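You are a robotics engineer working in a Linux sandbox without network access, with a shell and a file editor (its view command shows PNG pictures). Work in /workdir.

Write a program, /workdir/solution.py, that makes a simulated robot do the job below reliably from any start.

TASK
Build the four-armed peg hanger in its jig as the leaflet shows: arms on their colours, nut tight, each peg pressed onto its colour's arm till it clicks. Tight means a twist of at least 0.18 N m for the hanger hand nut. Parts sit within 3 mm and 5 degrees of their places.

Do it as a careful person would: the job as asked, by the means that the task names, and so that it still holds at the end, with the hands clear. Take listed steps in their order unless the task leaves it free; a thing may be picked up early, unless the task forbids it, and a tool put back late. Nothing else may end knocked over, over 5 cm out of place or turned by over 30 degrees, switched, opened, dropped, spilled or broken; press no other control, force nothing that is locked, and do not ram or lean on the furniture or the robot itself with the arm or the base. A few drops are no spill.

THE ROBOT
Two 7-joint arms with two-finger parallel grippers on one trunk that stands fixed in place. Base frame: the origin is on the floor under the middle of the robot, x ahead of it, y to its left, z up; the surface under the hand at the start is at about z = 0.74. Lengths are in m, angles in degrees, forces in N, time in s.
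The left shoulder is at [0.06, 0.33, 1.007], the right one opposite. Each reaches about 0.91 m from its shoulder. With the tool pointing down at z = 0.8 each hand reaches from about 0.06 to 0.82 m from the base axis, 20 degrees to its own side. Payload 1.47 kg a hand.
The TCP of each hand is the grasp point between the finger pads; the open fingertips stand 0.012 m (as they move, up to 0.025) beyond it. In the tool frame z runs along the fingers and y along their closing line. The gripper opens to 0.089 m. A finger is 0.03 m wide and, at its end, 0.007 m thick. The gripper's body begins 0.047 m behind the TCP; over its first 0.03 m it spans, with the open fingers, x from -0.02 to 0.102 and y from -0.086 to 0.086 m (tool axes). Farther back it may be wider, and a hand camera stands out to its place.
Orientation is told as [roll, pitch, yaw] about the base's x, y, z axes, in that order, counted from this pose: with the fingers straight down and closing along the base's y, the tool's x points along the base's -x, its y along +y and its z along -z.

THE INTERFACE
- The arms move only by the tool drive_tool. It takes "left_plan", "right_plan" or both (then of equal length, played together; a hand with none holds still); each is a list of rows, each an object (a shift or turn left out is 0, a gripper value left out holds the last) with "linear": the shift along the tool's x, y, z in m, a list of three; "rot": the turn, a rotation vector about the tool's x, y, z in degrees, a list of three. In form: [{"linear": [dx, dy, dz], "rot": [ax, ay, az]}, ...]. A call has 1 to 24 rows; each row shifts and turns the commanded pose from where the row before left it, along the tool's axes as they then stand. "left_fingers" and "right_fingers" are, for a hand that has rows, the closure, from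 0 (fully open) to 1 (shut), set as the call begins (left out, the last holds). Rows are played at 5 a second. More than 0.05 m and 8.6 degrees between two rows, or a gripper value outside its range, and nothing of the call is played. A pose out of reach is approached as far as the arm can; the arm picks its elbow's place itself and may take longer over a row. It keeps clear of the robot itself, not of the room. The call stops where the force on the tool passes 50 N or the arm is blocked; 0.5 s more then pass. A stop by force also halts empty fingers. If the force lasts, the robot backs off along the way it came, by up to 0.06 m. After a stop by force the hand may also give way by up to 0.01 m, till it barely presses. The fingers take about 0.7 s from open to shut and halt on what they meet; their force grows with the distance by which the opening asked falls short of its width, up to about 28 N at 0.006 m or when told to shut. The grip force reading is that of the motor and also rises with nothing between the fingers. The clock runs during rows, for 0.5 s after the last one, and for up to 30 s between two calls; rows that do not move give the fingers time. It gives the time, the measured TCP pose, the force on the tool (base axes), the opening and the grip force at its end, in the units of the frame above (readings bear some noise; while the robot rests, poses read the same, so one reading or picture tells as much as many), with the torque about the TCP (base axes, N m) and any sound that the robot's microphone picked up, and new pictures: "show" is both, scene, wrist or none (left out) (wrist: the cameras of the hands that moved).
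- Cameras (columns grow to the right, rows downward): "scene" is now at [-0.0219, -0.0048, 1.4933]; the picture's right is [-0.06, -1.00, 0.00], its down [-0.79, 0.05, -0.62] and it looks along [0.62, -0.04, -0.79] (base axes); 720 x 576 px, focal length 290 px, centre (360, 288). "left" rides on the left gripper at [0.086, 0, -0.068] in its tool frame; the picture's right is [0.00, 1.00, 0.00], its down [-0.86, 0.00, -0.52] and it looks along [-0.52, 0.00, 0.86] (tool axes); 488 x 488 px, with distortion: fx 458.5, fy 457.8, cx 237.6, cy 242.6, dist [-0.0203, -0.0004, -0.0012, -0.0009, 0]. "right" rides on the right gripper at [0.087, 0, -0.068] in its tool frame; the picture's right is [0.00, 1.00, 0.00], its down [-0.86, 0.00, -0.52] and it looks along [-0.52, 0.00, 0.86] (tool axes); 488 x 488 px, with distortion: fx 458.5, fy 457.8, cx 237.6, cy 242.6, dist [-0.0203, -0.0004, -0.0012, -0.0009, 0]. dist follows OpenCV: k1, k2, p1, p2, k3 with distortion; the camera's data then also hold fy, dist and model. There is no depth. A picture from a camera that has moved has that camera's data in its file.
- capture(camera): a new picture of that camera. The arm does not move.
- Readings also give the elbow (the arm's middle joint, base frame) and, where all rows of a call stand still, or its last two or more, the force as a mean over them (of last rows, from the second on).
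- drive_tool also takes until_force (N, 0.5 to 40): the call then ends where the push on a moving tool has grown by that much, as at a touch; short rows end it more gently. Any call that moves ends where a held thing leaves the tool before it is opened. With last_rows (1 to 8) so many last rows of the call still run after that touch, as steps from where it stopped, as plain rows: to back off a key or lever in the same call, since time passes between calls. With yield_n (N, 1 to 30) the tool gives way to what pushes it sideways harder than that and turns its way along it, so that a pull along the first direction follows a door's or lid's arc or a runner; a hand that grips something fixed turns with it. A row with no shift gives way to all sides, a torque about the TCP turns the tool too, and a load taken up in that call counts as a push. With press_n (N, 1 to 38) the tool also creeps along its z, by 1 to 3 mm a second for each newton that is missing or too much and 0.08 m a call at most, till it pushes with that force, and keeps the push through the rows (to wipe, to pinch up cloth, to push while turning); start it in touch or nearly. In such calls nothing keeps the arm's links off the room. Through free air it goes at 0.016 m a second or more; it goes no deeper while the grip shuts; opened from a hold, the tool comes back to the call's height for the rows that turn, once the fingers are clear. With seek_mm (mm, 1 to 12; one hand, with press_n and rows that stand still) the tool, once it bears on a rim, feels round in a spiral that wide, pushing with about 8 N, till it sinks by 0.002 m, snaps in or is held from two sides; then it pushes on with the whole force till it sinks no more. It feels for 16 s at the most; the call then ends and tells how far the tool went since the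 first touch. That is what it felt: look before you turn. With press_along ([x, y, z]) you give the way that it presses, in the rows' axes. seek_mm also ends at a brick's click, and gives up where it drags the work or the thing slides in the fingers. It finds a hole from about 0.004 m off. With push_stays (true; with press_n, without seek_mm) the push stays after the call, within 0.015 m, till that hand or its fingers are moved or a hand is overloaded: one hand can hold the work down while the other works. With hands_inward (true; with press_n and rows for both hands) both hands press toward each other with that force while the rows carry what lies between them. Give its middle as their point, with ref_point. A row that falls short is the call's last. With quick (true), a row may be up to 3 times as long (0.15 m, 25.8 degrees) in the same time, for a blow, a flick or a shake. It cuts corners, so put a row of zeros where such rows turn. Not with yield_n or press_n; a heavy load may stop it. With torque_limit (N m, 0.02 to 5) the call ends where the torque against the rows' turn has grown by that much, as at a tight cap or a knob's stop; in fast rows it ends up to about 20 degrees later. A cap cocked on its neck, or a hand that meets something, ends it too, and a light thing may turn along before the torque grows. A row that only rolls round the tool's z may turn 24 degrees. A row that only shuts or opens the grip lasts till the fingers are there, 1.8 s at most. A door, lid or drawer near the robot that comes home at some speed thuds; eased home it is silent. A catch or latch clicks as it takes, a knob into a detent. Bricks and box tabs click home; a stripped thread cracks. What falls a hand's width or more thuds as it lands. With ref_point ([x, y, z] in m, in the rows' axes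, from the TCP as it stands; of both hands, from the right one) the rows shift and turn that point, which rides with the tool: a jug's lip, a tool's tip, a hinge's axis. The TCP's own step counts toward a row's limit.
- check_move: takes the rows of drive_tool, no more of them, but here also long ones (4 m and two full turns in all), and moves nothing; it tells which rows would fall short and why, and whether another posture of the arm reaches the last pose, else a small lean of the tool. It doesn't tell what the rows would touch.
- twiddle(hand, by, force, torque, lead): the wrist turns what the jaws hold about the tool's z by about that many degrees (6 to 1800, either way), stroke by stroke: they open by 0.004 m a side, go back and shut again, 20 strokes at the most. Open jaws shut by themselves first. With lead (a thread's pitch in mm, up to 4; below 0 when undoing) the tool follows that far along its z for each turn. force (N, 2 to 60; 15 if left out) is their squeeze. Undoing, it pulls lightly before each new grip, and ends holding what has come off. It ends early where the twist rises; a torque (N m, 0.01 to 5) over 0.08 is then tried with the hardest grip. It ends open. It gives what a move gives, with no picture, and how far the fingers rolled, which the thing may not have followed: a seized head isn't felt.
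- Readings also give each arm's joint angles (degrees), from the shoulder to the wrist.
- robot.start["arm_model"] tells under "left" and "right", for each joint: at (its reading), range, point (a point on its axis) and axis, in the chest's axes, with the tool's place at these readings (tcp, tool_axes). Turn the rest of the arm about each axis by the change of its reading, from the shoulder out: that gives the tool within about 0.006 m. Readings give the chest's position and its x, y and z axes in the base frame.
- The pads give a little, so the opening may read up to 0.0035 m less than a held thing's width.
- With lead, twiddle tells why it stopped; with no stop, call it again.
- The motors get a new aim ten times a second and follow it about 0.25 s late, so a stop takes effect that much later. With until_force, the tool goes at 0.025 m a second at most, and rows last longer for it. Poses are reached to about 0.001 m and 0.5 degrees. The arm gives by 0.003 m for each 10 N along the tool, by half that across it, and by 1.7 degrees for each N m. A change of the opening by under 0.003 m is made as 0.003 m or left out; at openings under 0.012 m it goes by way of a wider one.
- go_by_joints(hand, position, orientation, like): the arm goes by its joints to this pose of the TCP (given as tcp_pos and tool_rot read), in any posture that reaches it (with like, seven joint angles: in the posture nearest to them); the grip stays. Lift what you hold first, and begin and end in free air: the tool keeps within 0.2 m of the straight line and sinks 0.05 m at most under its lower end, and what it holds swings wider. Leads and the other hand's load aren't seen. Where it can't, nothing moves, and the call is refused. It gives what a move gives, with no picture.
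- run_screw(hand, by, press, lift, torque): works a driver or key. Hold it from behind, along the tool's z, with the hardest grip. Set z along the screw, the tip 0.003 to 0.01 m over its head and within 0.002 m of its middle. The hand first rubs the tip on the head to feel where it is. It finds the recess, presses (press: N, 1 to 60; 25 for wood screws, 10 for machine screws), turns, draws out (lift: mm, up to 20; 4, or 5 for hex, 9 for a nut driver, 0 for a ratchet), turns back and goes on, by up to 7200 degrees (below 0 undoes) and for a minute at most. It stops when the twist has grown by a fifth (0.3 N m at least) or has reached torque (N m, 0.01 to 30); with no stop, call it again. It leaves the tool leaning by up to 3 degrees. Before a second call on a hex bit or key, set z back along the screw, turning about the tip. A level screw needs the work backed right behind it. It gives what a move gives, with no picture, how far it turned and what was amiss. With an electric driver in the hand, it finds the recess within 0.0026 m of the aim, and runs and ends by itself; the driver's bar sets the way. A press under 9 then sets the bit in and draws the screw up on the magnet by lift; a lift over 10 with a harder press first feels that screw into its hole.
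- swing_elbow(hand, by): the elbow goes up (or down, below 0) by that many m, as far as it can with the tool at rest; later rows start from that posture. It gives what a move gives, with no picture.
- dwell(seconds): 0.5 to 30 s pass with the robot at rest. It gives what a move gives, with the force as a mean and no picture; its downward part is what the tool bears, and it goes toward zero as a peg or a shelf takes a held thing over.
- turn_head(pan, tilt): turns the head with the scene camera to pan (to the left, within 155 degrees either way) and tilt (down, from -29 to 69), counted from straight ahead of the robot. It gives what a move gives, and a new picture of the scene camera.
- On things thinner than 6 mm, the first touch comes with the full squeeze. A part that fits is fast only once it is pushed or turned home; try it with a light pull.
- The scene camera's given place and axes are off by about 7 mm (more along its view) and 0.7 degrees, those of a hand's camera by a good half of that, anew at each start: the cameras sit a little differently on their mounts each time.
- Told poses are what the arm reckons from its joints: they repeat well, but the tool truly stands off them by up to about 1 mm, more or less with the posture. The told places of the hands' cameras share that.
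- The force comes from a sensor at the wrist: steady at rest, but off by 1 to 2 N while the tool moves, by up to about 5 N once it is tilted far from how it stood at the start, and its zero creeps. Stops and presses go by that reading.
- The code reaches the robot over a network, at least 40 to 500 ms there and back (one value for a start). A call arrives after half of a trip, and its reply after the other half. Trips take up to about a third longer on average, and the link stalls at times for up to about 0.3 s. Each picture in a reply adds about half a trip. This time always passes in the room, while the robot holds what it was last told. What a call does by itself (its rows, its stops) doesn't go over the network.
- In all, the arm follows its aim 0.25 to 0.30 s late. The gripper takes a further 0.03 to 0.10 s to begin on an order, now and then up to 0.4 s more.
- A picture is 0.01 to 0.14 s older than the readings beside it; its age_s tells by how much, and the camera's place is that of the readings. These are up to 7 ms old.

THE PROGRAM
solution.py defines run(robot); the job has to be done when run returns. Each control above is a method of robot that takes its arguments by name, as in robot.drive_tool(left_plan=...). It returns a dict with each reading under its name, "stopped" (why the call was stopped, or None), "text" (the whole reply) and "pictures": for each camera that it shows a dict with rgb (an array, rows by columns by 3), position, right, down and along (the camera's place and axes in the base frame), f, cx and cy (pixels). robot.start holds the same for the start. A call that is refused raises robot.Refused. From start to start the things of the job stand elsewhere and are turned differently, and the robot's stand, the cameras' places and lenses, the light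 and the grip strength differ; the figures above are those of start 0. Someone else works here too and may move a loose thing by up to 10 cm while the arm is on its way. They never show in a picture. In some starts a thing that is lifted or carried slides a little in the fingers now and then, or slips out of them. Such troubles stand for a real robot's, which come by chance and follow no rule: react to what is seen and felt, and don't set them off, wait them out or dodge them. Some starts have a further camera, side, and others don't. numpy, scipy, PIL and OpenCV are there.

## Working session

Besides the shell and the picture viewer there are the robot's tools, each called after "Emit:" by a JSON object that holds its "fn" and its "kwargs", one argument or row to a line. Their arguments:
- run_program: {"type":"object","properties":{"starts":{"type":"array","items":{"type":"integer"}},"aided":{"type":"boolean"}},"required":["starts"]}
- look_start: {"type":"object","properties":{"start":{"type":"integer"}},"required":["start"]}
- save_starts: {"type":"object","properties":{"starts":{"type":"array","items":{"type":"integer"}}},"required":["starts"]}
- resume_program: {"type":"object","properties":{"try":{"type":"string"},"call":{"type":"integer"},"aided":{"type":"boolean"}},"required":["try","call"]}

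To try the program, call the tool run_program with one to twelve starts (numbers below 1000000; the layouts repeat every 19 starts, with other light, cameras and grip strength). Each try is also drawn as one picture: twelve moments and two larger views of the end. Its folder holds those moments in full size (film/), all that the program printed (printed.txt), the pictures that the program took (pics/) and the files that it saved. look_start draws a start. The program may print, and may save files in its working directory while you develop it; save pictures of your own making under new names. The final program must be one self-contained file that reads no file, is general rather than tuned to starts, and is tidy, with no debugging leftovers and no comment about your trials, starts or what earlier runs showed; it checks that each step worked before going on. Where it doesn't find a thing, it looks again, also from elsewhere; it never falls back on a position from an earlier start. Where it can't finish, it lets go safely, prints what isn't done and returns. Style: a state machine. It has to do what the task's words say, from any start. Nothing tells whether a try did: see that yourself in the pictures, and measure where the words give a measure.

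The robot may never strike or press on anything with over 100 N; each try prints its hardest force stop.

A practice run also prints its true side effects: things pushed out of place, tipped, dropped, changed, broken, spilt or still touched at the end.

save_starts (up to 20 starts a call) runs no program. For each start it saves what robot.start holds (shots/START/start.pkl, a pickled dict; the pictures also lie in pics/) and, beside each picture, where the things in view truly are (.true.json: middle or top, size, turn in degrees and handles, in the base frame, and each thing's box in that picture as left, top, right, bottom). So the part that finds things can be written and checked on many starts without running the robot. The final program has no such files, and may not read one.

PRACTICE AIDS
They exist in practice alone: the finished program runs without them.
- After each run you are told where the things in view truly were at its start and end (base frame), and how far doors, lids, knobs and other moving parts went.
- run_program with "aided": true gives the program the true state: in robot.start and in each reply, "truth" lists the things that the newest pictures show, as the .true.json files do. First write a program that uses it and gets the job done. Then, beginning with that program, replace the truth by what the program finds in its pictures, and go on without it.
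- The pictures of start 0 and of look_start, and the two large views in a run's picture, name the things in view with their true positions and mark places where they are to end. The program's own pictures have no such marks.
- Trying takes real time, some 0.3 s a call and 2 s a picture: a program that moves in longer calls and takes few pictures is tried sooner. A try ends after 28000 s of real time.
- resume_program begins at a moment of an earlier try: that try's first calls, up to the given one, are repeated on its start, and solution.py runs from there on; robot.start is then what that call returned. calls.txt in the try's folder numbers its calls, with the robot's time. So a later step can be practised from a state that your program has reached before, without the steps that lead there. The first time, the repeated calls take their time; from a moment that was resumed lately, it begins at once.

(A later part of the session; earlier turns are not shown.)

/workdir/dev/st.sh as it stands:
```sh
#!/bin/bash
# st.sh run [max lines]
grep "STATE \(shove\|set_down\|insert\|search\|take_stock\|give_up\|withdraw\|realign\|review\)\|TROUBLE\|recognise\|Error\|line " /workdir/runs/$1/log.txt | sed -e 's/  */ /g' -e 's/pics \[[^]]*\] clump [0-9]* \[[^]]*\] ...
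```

Emit:
{"fn": "run_program", "kwargs": {
  "starts": [75,64,67,50,53,54]
}}

```text
start 75: the program ran to its end; ended at 1531 s after 932 calls; force stops 0; side effects: none; picture: runs/019_start75/film.png
truly, at the start (base frame, m): pink hanger arm middle [0.767, -0.292, 0.762], turned 166.0 degrees; yellow hanger arm middle [0.771, 0.153, 0.762], turned -166.0 degrees; blue hanger arm middle [0.721, 0.205, 0.762], turned 0.0 degrees; green hanger arm middle [0.741, -0.178, 0.762], turned -164.0 degrees; hanger clamp plate middle [0.546, 0.348, 0.761], turned -100.0 degrees; hanger hand nut middle [0.579, -0.401, 0.762], turned 67.0 degrees; pink hanger peg middle [0.599, -0.273, 0.782], turned 0.0 degrees; pink hanger peg middle [0.599, 0.155, 0.782], turned 0.0 degrees; pink hanger peg middle [0.541, -0.331, 0.782], turned 0.0 degrees; yellow hanger peg middle [0.541, 0.213, 0.782], turned 0.0 degrees; yellow hanger peg middle [0.541, -0.215, 0.782], turned 0.0 degrees; yellow hanger peg middle [0.599, 0.271, 0.782], turned 0.0 degrees; blue hanger peg middle [0.599, 0.213, 0.782], turned 0.0 degrees; blue hanger peg middle [0.541, 0.271, 0.782], turned 0.0 degrees; blue hanger peg middle [0.599, -0.215, 0.782], turned 0.0 degrees; green hanger peg middle [0.541, -0.273, 0.782], turned 0.0 degrees
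truly, at the end (base frame, m): pink hanger arm middle [0.723, -0.093, 0.847], turned -45.0 degrees; yellow hanger arm middle [0.724, 0.032, 0.847], turned 44.0 degrees; blue hanger arm middle [0.6, 0.033, 0.847], turned 135.0 degrees; green hanger arm middle [0.599, -0.092, 0.847], turned -135.0 degrees; hanger clamp plate middle [0.662, -0.029, 0.856], turned -43.0 degrees; hanger hand nut middle [0.661, -0.03, 0.871], turned -104.0 degrees; pink hanger peg middle [0.713, -0.082, 0.877], turned 135.0 degrees; pink hanger peg middle [0.741, -0.111, 0.877], turned -45.0 degrees; pink hanger peg middle [0.769, -0.139, 0.877], turned 135.0 degrees; yellow hanger peg middle [0.743, 0.05, 0.877], turned -136.0 degrees; yellow hanger peg middle [0.771, 0.078, 0.877], turned 44.0 degrees; yellow hanger peg middle [0.714, 0.022, 0.877], turned -136.0 degrees; blue hanger peg middle [0.582, 0.051, 0.877], turned -45.0 degrees; blue hanger peg middle [0.554, 0.08, 0.877], turned -44.0 degrees; blue hanger peg middle [0.61, 0.023, 0.877], turned 135.0 degrees; green hanger peg middle [0.581, -0.11, 0.877], turned 46.0 degrees
yellow arm: it left the fingers
pink peg: it does not click
pink peg: it does not click
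pink peg: it does not click
yellow peg: its arm is not where it was
yellow peg: it does not click
yellow peg: it does not click
yellow peg: it does not click
yellow peg: it does not click
green peg: it does not click
The hanger is built.

start 64: the program ran to its end; ended at 1598 s after 902 calls; force stops 0; side effects: none; picture: runs/019_start64/film.png
truly, at the start (base frame, m): pink hanger arm middle [0.485, -0.304, 0.762], turned 65.0 degrees; yellow hanger arm middle [0.471, 0.15, 0.762], turned 0.0 degrees; blue hanger arm middle [0.555, 0.22, 0.762], turned -5.0 degrees; green hanger arm middle [0.591, -0.084, 0.747], turned -90.0 degrees; hanger clamp plate middle [0.446, 0.311, 0.761], turned 149.0 degrees; hanger hand nut middle [0.382, -0.403, 0.762], turned 97.0 degrees; pink hanger peg middle [0.349, -0.273, 0.782], turned 0.0 degrees; pink hanger peg middle [0.349, 0.155, 0.782], turned 0.0 degrees; pink hanger peg middle [0.291, -0.331, 0.782], turned 0.0 degrees; yellow hanger peg middle [0.291, 0.213, 0.782], turned 0.0 degrees; yellow hanger peg middle [0.291, -0.215, 0.782], turned 0.0 degrees; yellow hanger peg middle [0.349, 0.271, 0.782], turned 0.0 degrees; blue hanger peg middle [0.349, 0.213, 0.782], turned 0.0 degrees; blue hanger peg middle [0.291, 0.271, 0.782], turned 0.0 degrees; blue hanger peg middle [0.349, -0.215, 0.782], turned 0.0 degrees; green hanger peg middle [0.291, -0.273, 0.782], turned 0.0 degrees
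truly, at the end (base frame, m): pink hanger arm middle [0.474, -0.093, 0.847], turned -45.0 degrees; yellow hanger arm middle [0.473, 0.033, 0.847], turned 46.0 degrees; blue hanger arm middle [0.349, 0.033, 0.847], turned 135.0 degrees; green hanger arm middle [0.349, -0.092, 0.847], turned -135.0 degrees; hanger clamp plate middle [0.411, -0.029, 0.856], turned -36.0 degrees; hanger hand nut middle [0.411, -0.03, 0.871], turned -161.0 degrees; pink hanger peg middle [0.492, -0.111, 0.877], turned 136.0 degrees; pink hanger peg middle [0.464, -0.083, 0.877], turned -45.0 degrees; pink hanger peg middle [0.52, -0.139, 0.877], turned -45.0 degrees; yellow hanger peg middle [0.491, 0.052, 0.877], turned 46.0 degrees; yellow hanger peg middle [0.519, 0.08, 0.877], turned 46.0 degrees; yellow hanger peg middle [0.463, 0.023, 0.877], turned 46.0 degrees; blue hanger peg middle [0.331, 0.051, 0.877], turned -45.0 degrees; blue hanger peg middle [0.303, 0.079, 0.877], turned -45.0 degrees; blue hanger peg middle [0.359, 0.022, 0.877], turned -44.0 degrees; green hanger peg middle [0.331, -0.109, 0.877], turned 44.0 degrees
green arm: no grasp reaches it
green arm: no grasp reaches it
green arm: no grasp reaches it
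green arm: no grasp reaches it
green arm: no grasp reaches it
green arm: no grasp reaches it
green arm: no grasp reaches it
green arm: no grasp reaches it
pink peg: it left the fingers
green peg: it does not click
The hanger is built.

start 67: the program ran to its end; ended at 1489 s after 800 calls; force stops 0; side effects: none; picture: runs/019_start67/film.png
truly, at the start (base frame, m): pink hanger arm middle [0.671, -0.265, 0.762], turned 0.0 degrees; yellow hanger arm middle [0.793, 0.006, 0.747], turned 93.0 degrees; blue hanger arm middle [0.671, 0.205, 0.762], turned 0.0 degrees; green hanger arm middle [0.625, -0.163, 0.762], turned 57.0 degrees; hanger clamp plate middle [0.745, 0.299, 0.761], turned -62.0 degrees; hanger hand nut middle [0.737, -0.37, 0.762], turned 82.0 degrees; pink hanger peg middle [0.549, -0.273, 0.782], turned 0.0 degrees; pink hanger peg middle [0.549, 0.155, 0.782], turned 0.0 degrees; pink hanger peg middle [0.491, -0.331, 0.782], turned 0.0 degrees; yellow hanger peg middle [0.491, 0.213, 0.782], turned 0.0 degrees; yellow hanger peg middle [0.491, -0.215, 0.782], turned 0.0 degrees; yellow hanger peg middle [0.549, 0.271, 0.782], turned 0.0 degrees; blue hanger peg middle [0.549, 0.213, 0.782], turned 0.0 degrees; blue hanger peg middle [0.491, 0.271, 0.782], turned 0.0 degrees; blue hanger peg middle [0.549, -0.215, 0.782], turned 0.0 degrees; green hanger peg middle [0.491, -0.273, 0.782], turned 0.0 degrees
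truly, at the end (base frame, m): pink hanger arm middle [0.674, -0.092, 0.847], turned -45.0 degrees; yellow hanger arm middle [0.674, 0.033, 0.847], turned 45.0 degrees; blue hanger arm middle [0.549, 0.033, 0.847], turned 135.0 degrees; green hanger arm middle [0.549, -0.091, 0.847], turned -135.0 degrees; hanger clamp plate middle [0.612, -0.029, 0.856], turned 136.0 degrees; hanger hand nut middle [0.612, -0.029, 0.871], turned -117.0 degrees; pink hanger peg middle [0.664, -0.082, 0.877], turned -46.0 degrees; pink hanger peg middle [0.72, -0.139, 0.877], turned -46.0 degrees; pink hanger peg middle [0.692, -0.11, 0.877], turned 134.0 degrees; yellow hanger peg middle [0.693, 0.051, 0.877], turned -135.0 degrees; yellow hanger peg middle [0.721, 0.079, 0.877], turned 45.0 degrees; yellow hanger peg middle [0.664, 0.023, 0.877], turned 45.0 degrees; blue hanger peg middle [0.531, 0.051, 0.877], turned -45.0 degrees; blue hanger peg middle [0.503, 0.08, 0.877], turned -45.0 degrees; blue hanger peg middle [0.56, 0.023, 0.877], turned 136.0 degrees; green hanger peg middle [0.531, -0.109, 0.877], turned 45.0 degrees
The hanger is built.

start 50: the program ran to its end; ended at 1281 s after 738 calls; force stops 0; side effects: none; picture: runs/019_start50/film.png
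truly, at the start (base frame, m): pink hanger arm middle [0.548, -0.281, 0.762], turned 177.0 degrees; yellow hanger arm middle [0.586, 0.155, 0.747], turned 95.0 degrees; blue hanger arm middle [0.493, 0.154, 0.762], turned -122.0 degrees; green hanger arm middle [0.281, 0.008, 0.762], turned -147.0 degrees; hanger clamp plate middle [0.515, 0.352, 0.761], turned 103.0 degrees; hanger hand nut middle [0.438, -0.385, 0.762], turned -101.0 degrees; pink hanger peg middle [0.349, -0.273, 0.782], turned 0.0 degrees; pink hanger peg middle [0.349, 0.155, 0.782], turned 0.0 degrees; pink hanger peg middle [0.291, -0.331, 0.782], turned 0.0 degrees; yellow hanger peg middle [0.291, 0.213, 0.782], turned 0.0 degrees; yellow hanger peg middle [0.291, -0.215, 0.782], turned 0.0 degrees; yellow hanger peg middle [0.349, 0.271, 0.782], turned 0.0 degrees; blue hanger peg middle [0.349, 0.213, 0.782], turned 0.0 degrees; blue hanger peg middle [0.291, 0.271, 0.782], turned 0.0 degrees; blue hanger peg middle [0.349, -0.215, 0.782], turned 0.0 degrees; green hanger peg middle [0.291, -0.273, 0.782], turned 0.0 degrees
truly, at the end (base frame, m): pink hanger arm middle [0.474, -0.094, 0.847], turned -44.0 degrees; yellow hanger arm middle [0.474, 0.032, 0.847], turned 45.0 degrees; blue hanger arm middle [0.349, 0.031, 0.847], turned 135.0 degrees; green hanger arm middle [0.349, -0.093, 0.847], turned -135.0 degrees; hanger clamp plate middle [0.411, -0.031, 0.856], turned -137.0 degrees; hanger hand nut middle [0.411, -0.031, 0.871], turned -114.0 degrees; pink hanger peg middle [0.493, -0.112, 0.877], turned -45.0 degrees; pink hanger peg middle [0.464, -0.084, 0.877], turned -44.0 degrees; pink hanger peg middle [0.521, -0.14, 0.877], turned -45.0 degrees; yellow hanger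 peg middle [0.492, 0.05, 0.877], turned 46.0 degrees; yellow hanger peg middle [0.52, 0.078, 0.877], turned 45.0 degrees; yellow hanger peg middle [0.464, 0.022, 0.877], turned 46.0 degrees; blue hanger peg middle [0.331, 0.049, 0.877], turned -45.0 degrees; blue hanger peg middle [0.303, 0.078, 0.877], turned -46.0 degrees; blue hanger peg middle [0.359, 0.021, 0.877], turned -45.0 degrees; green hanger peg middle [0.331, -0.111, 0.877], turned 44.0 degrees
blue peg: it does not click
blue peg: it does not click
green peg: it does not click
The hanger is built.

start 53: the program ran to its end; ended at 1023 s after 656 calls; force stops 0; side effects: none; picture: runs/019_start53/film.png
truly, at the start (base frame, m): pink hanger arm middle [0.601, -0.312, 0.762], turned -23.0 degrees; yellow hanger arm middle [0.67, 0.214, 0.761], turned -167.0 degrees; blue hanger arm middle [0.571, 0.155, 0.762], turned 0.0 degrees; green hanger arm middle [0.637, -0.118, 0.762], turned -134.0 degrees; hanger clamp plate middle [0.481, 0.31, 0.758], turned -71.0 degrees; hanger hand nut middle [0.468, -0.451, 0.762], turned -8.0 degrees; pink hanger peg middle [0.449, -0.323, 0.782], turned 0.0 degrees; pink hanger peg middle [0.449, 0.105, 0.782], turned 0.0 degrees; pink hanger peg middle [0.391, -0.381, 0.782], turned 0.0 degrees; yellow hanger peg middle [0.391, 0.163, 0.782], turned 0.0 degrees; yellow hanger peg middle [0.391, -0.265, 0.782], turned 0.0 degrees; yellow hanger peg middle [0.449, 0.221, 0.782], turned 0.0 degrees; blue hanger peg middle [0.449, 0.163, 0.782], turned 0.0 degrees; blue hanger peg middle [0.391, 0.221, 0.782], turned 0.0 degrees; blue hanger peg middle [0.449, -0.265, 0.782], turned 0.0 degrees; green hanger peg middle [0.391, -0.323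, 0.782], turned 0.0 degrees
truly, at the end (base frame, m): pink hanger arm middle [0.575, -0.143, 0.847], turned -45.0 degrees; yellow hanger arm middle [0.575, -0.018, 0.847], turned 45.0 degrees; blue hanger arm middle [0.45, -0.018, 0.847], turned 134.0 degrees; green hanger arm middle [0.449, -0.143, 0.847], turned -135.0 degrees; hanger clamp plate middle [0.512, -0.081, 0.856], turned 141.0 degrees; hanger hand nut middle [0.512, -0.081, 0.871], turned 49.0 degrees; pink hanger peg middle [0.564, -0.133, 0.877], turned -45.0 degrees; pink hanger peg middle [0.621, -0.189, 0.877], turned -45.0 degrees; pink hanger peg middle [0.593, -0.161, 0.877], turned -46.0 degrees; yellow hanger peg middle [0.592, 0.0, 0.877], turned 46.0 degrees; yellow hanger peg middle [0.621, 0.028, 0.877], turned 45.0 degrees; yellow hanger peg middle [0.564, -0.028, 0.877], turned 45.0 degrees; blue hanger peg middle [0.432, 0.0, 0.877], turned -45.0 degrees; blue hanger peg middle [0.404, 0.029, 0.877], turned -45.0 degrees; blue hanger peg middle [0.46, -0.028, 0.877], turned -45.0 degrees; green hanger peg middle [0.431, -0.161, 0.877], turned 44.0 degrees
green peg: it does not click
The hanger is built.

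start 54: the program ran to its end; ended at 1270 s after 680 calls; force stops 0; side effects: none; picture: runs/019_start54/film.png
truly, at the start (base frame, m): pink hanger arm middle [0.655, -0.314, 0.762], turned 2.0 degrees; yellow hanger arm middle [0.621, 0.1, 0.762], turned 0.0 degrees; blue hanger arm middle [0.621, 0.155, 0.762], turned 0.0 degrees; green hanger arm middle [0.397, -0.068, 0.759], turned -62.0 degrees; hanger clamp plate middle [0.473, 0.295, 0.761], turned 9.0 degrees; hanger hand nut middle [0.555, -0.391, 0.762], turned 28.0 degrees; pink hanger peg middle [0.499, -0.323, 0.782], turned 0.0 degrees; pink hanger peg middle [0.499, 0.105, 0.782], turned 0.0 degrees; pink hanger peg middle [0.441, -0.381, 0.782], turned 0.0 degrees; yellow hanger peg middle [0.441, 0.163, 0.782], turned 0.0 degrees; yellow hanger peg middle [0.441, -0.265, 0.782], turned 0.0 degrees; yellow hanger peg middle [0.499, 0.221, 0.782], turned 0.0 degrees; blue hanger peg middle [0.499, 0.163, 0.782], turned 0.0 degrees; blue hanger peg middle [0.441, 0.221, 0.782], turned 0.0 degrees; blue hanger peg middle [0.499, -0.265, 0.782], turned 0.0 degrees; green hanger peg middle [0.441, -0.323, 0.782], turned 0.0 degrees
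truly, at the end (base frame, m): pink hanger arm middle [0.624, -0.143, 0.847], turned -45.0 degrees; yellow hanger arm middle [0.624, -0.017, 0.847], turned 46.0 degrees; blue hanger arm middle [0.499, -0.018, 0.847], turned 135.0 degrees; green hanger arm middle [0.499, -0.143, 0.847], turned -135.0 degrees; hanger clamp plate middle [0.561, -0.08, 0.856], turned -113.0 degrees; hanger hand nut middle [0.561, -0.08, 0.871], turned 113.0 degrees; pink hanger peg middle [0.614, -0.133, 0.877], turned -45.0 degrees; pink hanger peg middle [0.671, -0.189, 0.877], turned -45.0 degrees; pink hanger peg middle [0.642, -0.161, 0.877], turned -45.0 degrees; yellow hanger peg middle [0.642, 0.001, 0.877], turned -134.0 degrees; yellow hanger peg middle [0.67, 0.03, 0.877], turned 46.0 degrees; yellow hanger peg middle [0.614, -0.027, 0.877], turned 46.0 degrees; blue hanger peg middle [0.481, 0.0, 0.877], turned -45.0 degrees; blue hanger peg middle [0.453, 0.029, 0.877], turned -45.0 degrees; blue hanger peg middle [0.51, -0.028, 0.877], turned 136.0 degrees; green hanger peg middle [0.481, -0.161, 0.877], turned 45.0 degrees
blue peg: it does not click
The hanger is built.
```

```bash
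cd /workdir; dev/st.sh 019_start64 70 | grep -v "insert" | sed -n 8,60p; dev/pg.sh 019_start75
```

```text
 recognise blue arm  sup 0.98 n 664 pose [144.23 250.02 -85.78 1.55 0.22 -5.34]
STATE set_down #87 blue arm
 recognise blue arm  sup 0.99 n 663 pose [ 30.18 -181.34 -86.2 -1.26 0.08 -89.92]
 recognise yellow arm  sup 1.00 n 674 pose [ 60.04 180.3 -85.86 2.38 0.19 0.05]
 recognise pink arm  sup 0.98 n 658 pose [ 74.96 -274.28 -85.7 0.1 -0.02 64.97]
 recognise green arm  sup 0.98 n 636 pose [ 174.57 -53.72 -87.35 -135.9 0.05 -90.24]
TROUBLE Lost no grasp reaches it
 recognise green arm  sup 0.99 n 643 pose [ 174.57 -53.76 -87.63 -135.99 0.07 -90.24]
TROUBLE Lost no grasp reaches it
 recognise green arm  sup 0.98 n 652 pose [ 174.62 -53.84 -87.46 -136.04 0.1 -90.24]
TROUBLE Lost no grasp reaches it
 recognise green arm  sup 0.98 n 632 pose [ 174.55 -53.81 -87.5 -135.91 0.05 -90.26]
TROUBLE Lost no grasp reaches it
STATE take_stock #224 green arm
 recognise green arm  sup 0.98 n 438 pose [ 173.93 -53.7 -88.09 -135.16 0.45 -90.19]
 recognise white clamp plate  sup 0.90 n 296 pose [ 34.7 340.84 -85.56 -0.73 -0.22 -68.88]
 recognise orange nut  sup 1.00 n 180 pose [ -28.88 -372.09 -85.96 -0.24 1.01 -80.3 ]
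 recognise yellow peg  sup 0.88 n 97 pose [-120.25 -184.66 -85.33 -0.32 -0.21 179.51]
 recognise green arm  sup 0.90 n 615 pose [ 174.28 -54.03 -87.56 -135.33 0.3 -90.26]
TROUBLE Lost no grasp reaches it
 recognise green arm  sup 0.97 n 648 pose [ 174.62 -53.66 -87.48 -135.89 0.11 -90.23]
TROUBLE Lost no grasp reaches it
 recognise green arm  sup 0.97 n 633 pose [ 174.57 -53.66 -87.44 -136.01 0.09 -90.22]
TROUBLE Lost no grasp reaches it
 recognise green arm  sup 0.98 n 652 pose [ 174.64 -53.43 -87.57 -136.03 0.12 -90.22]
TROUBLE Lost no grasp reaches it
STATE take_stock #289 green arm
 recognise green arm  sup 0.97 n 437 pose [ 173.87 -53.59 -87.98 -134.51 0.59 -90.21]
 recognise white clamp plate  sup 0.92 n 303 pose [ 34.73 340.82 -85.56 -0.7 -0.33 -63.66]
 recognise orange nut  sup 1.00 n 176 pose [ -28.51 -372.63 -85.75 0.73 0.29 -138.7 ]
 recognise green arm  sup 0.81 n 560 pose [ 174.23 -53.57 -87.27 -134.86 0.12 -90.23]
STATE shove #330 green arm
 recognise green arm  sup 0.99 n 672 pose [ 180.02 -53.89 -87.64 -137.26 0.02 -91.91]
STATE set_down #360 green arm
 recognise green arm  sup 0.99 n 661 pose [ 94.52 237.9 -72.54 -136.52 0.1 59.68]
STATE set_down #388 green arm
 recognise green arm  sup 1.00 n 653 pose [ 64.34 217.63 -85.83 0.54 -0.1 151.17]
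 recognise white clamp plate  sup 0.83 n 428 pose [ 35.3 341.02 -85.47 -0.03 0.16 34.89]
 recognise orange nut  sup 1.00 n 242 pose [ -28.61 -373.45 -85.36 -1.08 -0.18 -54.53]
TROUBLE Dropped it left the fingers
STATE search #531 pink peg
 recognise pink peg  sup 0.88 n 223 pose [ -3.06 -175.73 -84.79 -0.11 -0.08 160.67]
TROUBLE Trouble it does not click
STATE realign #838 green peg
019_start75
del #370 pi hold 0.77/41 (1.1,-0.1,1.9) pi.arm 1.00/82 (0.0,-0.2,0.7) h-44.2 r p12 | touch (0.2,0.5,5.4) n9 Fz26 side2.3 end (-0.3,0.1,-1.4) True
del #400 pi hold 0.90/47 (1.2,-0.1,1.7) pi.arm 1.00/119 (-0.3,-0.1,0.4) h-43.8 r p12 | touch (0.4,0.1,5.0) n10 Fz29 side2.5 end (0.9,0.6,-1.5) True
del #433 pi hold 0.91/50 (1.0,-0.2,1.0) pi.arm 1.00/54 (-0.6,0.3,0.3) h-43.4 r p22 | touch (0.1,-0.2,5.7) n8 Fz18 side2.2 Trouble it does not click
rea #448 pi wo.posts 0.78/225 (0.4,0.1,-0.0) h-0.0 ye.arm 0.99/177 (-0.7,-0.1,-0.2) h44.4 bl.arm 1.00/171 (-0.6,-0.6,0.6) h135.3 gr.arm 0.99/148 (0.1,0.0,0.1) h-134.6 pi.arm 0.86/108 (0.5,-0.3,0.1) h-43.4
del #454 pi hold 0.84/52 (1.8,-0.1,3.0) hold 0.90/55 (0.7,0.0,-0.5) pi.arm 1.00/55 (-0.6,-0.4,0.0) h-43.3 r p20 | touch (-0.3,0.2,4.9) n8 Fz18 side1.8 Trouble it does not click
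del #471 pi hold 0.92/57 (0.6,-0.0,-0.4) pi.arm 1.00/55 (-0.3,0.1,0.1) h-43.3 r p20 | touch (1.1,-0.1,5.2) n9 Fz19 side3.5 Trouble it does not click
del #486 pi hold 0.90/56 (0.7,0.0,-0.7) pi.arm 1.00/55 (0.2,-0.1,0.2) h-43.1 r p20 | touch (-1.5,-0.1,4.2) STRAIGHTEN n9 Fz24 side2.3 end (-1.8,-0.8,-1.7) True+ n15 Fz24 side3.6 end (-1.3,3.8,-1.6) True
del #529 ye hold 0.41/17 (0.5,0.1,0.1) ye.arm 1.00/6 (0.2,-0.0,0.2) h44.6 Trouble its arm is not where it was
rea #532 ye wo.posts 0.86/250 (-0.1,0.3,0.1) h0.1 ye.arm 0.96/141 (0.2,0.9,-0.1) h44.2 bl.arm 0.99/213 (0.7,-0.5,-0.1) h135.2 gr.arm 1.00/146 (-0.4,-1.0,0.1) h-134.5 pi.arm 0.99/67 (-0.3,0.5,-1.9) h-45.0
del #539 ye hold 0.41/17 (0.7,0.4,2.1) ye.arm 1.00/11 (0.1,-0.1,-0.2) h44.1 l p-37 | touch (-0.1,0.3,8.5) n9 Fz18 side3.3 Trouble it does not click
del #556 ye hold 0.39/16 (0.8,0.5,1.8) ye.arm 1.00/19 (0.6,-0.3,-0.8) h43.5 l p-37 | touch (1.3,-0.8,8.7) n8 Fz17 side1.6 Trouble it does not click
del #572 ye hold 0.39/16 (0.8,0.4,1.8) ye.arm 1.00/24 (0.4,-0.5,-1.6) h42.7 l p-37 | touch (-1.0,-0.6,8.6) n9 Fz18 side2.9 Trouble it does not click
del #615 ye hold 0.60/18 (0.4,-0.0,1.1) ye.arm 1.00/29 (0.6,-0.6,-1.7) h42.6 l p-30 | touch (0.0,-0.4,4.6) STRAIGHTEN n8 Fz19 side2.8 end (-0.5,0.1,-1.1) True+ n18 Fz19 side3.4 end (-0.3,-5.0,-1.1) True
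del #651 ye hold 0.74/62 (0.7,0.1,-2.5) ye.arm 0.98/117 (-0.0,0.1,2.1) h44.7 l p30 | touch (-0.1,0.1,4.8) n7 Fz17 side1.0 Trouble it does not click
rea #667 ye wo.posts 0.80/243 (-0.0,-0.1,0.0) h0.0 ye.arm 0.92/120 (0.7,0.3,-0.2) h44.4 bl.arm 0.99/212 (0.1,-0.7,-0.1) h135.1 gr.arm 0.94/137 (-0.9,-0.1,-0.0) h-134.5 pi.arm 0.91/60 (-0.3,0.6,0.1) h-44.9
del #674 ye hold 0.79/66 (0.2,0.1,-1.7) hold 0.80/67 (0.1,0.0,-0.3) ye.arm 0.93/127 (0.3,-0.1,-0.1) h44.4 l p32 | touch (0.0,0.1,6.9) n10 Fz28 side2.4 end (-0.3,0.0,-1.2) True
del #706 ye hold 0.79/45 (1.4,0.0,-0.1) ye.arm 1.00/89 (0.0,-0.4,0.0) h44.4 l p22 | touch (0.0,-0.1,4.9) n9 Fz25 side3.8 end (-0.3,-0.2,-1.7) True
del #739 bl hold 0.79/37 (0.3,-0.2,3.0) bl.arm 1.00/133 (-0.0,1.5,0.2) h135.3 r p-0 | touch (-0.1,-0.0,4.5) n6 Fz16 side1.7 end (-0.1,-0.7,-0.7) True
del #770 bl hold 0.96/43 (-0.3,-0.0,0.2) bl.arm 0.99/104 (0.0,-1.0,-0.5) h134.8 l p1 | touch (-0.1,0.3,4.1) n5 Fz13 side4.0 end (0.1,-0.0,-0.8) True
del #793 bl hold 1.00/44 (-0.1,0.1,0.0) bl.arm 1.00/83 (-0.7,0.3,-0.1) h134.8 l p0 | touch (0.3,0.2,5.1) STRAIGHTEN n8 Fz29 side4.9 end (0.9,0.9,-1.6) True+ n17 Fz29 side4.9 end (0.8,-1.2,-1.3) True
del #828 gr hold 0.93/41 (-0.1,0.0,0.0) gr.arm 1.00/76 (0.0,2.3,0.0) h-134.5 r p0 | touch (0.4,0.2,6.4) n7 Fz20 side4.0 Trouble it does not click
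rea #844 gr wo.posts 0.77/231 (0.3,-0.3,-0.0) h-0.0 ye.arm 0.94/95 (-0.7,-1.2,-0.2) h44.2 bl.arm 0.98/119 (-0.6,1.4,0.1) h134.8 gr.arm 0.99/176 (0.7,-0.2,0.1) h-134.4 pi.arm 0.98/100 (0.7,-1.9,-0.2) h-45.1
del #850 gr hold 0.79/37 (0.3,0.1,1.3) gr.arm 1.00/68 (-0.0,-0.1,-0.1) h-134.5 r p0 | touch (0.4,0.2,5.2) n7 Fz22 side4.4 end (0.6,0.6,-0.8) True
del #877 gr hold 0.95/41 (-0.1,0.1,-0.1) gr.arm 1.00/109 (0.0,-1.1,0.5) h-134.0 r p0 | touch (0.2,-0.1,5.1) n6 Fz18 side3.7 end (0.5,-0.2,-1.2) True
del #904 gr hold 1.00/53 (-0.6,0.0,-0.7) gr.arm 0.94/51 (-0.1,-0.2,-0.0) h-134.0 r p22 | touch (-0.3,-0.5,4.0) STRAIGHTEN n6 Fz22 side3.0 end (-0.8,-0.1,-1.2) True+ n10 Fz22 side3.0 end (-0.8,-1.1,-1.4) True
rea #923 gr wo.posts 0.72/244 (0.1,0.1,-0.0) h-0.0 ye.arm 1.00/122 (0.1,1.2,0.1) h44.3 bl.arm 1.00/136 (0.3,-0.9,-0.3) h134.5 gr.arm 0.99/126 (-0.6,0.1,-0.4) h-134.4 pi.arm 0.99/124 (-0.5,0.8,-0.0) h-45.2
rev #930 gr
```

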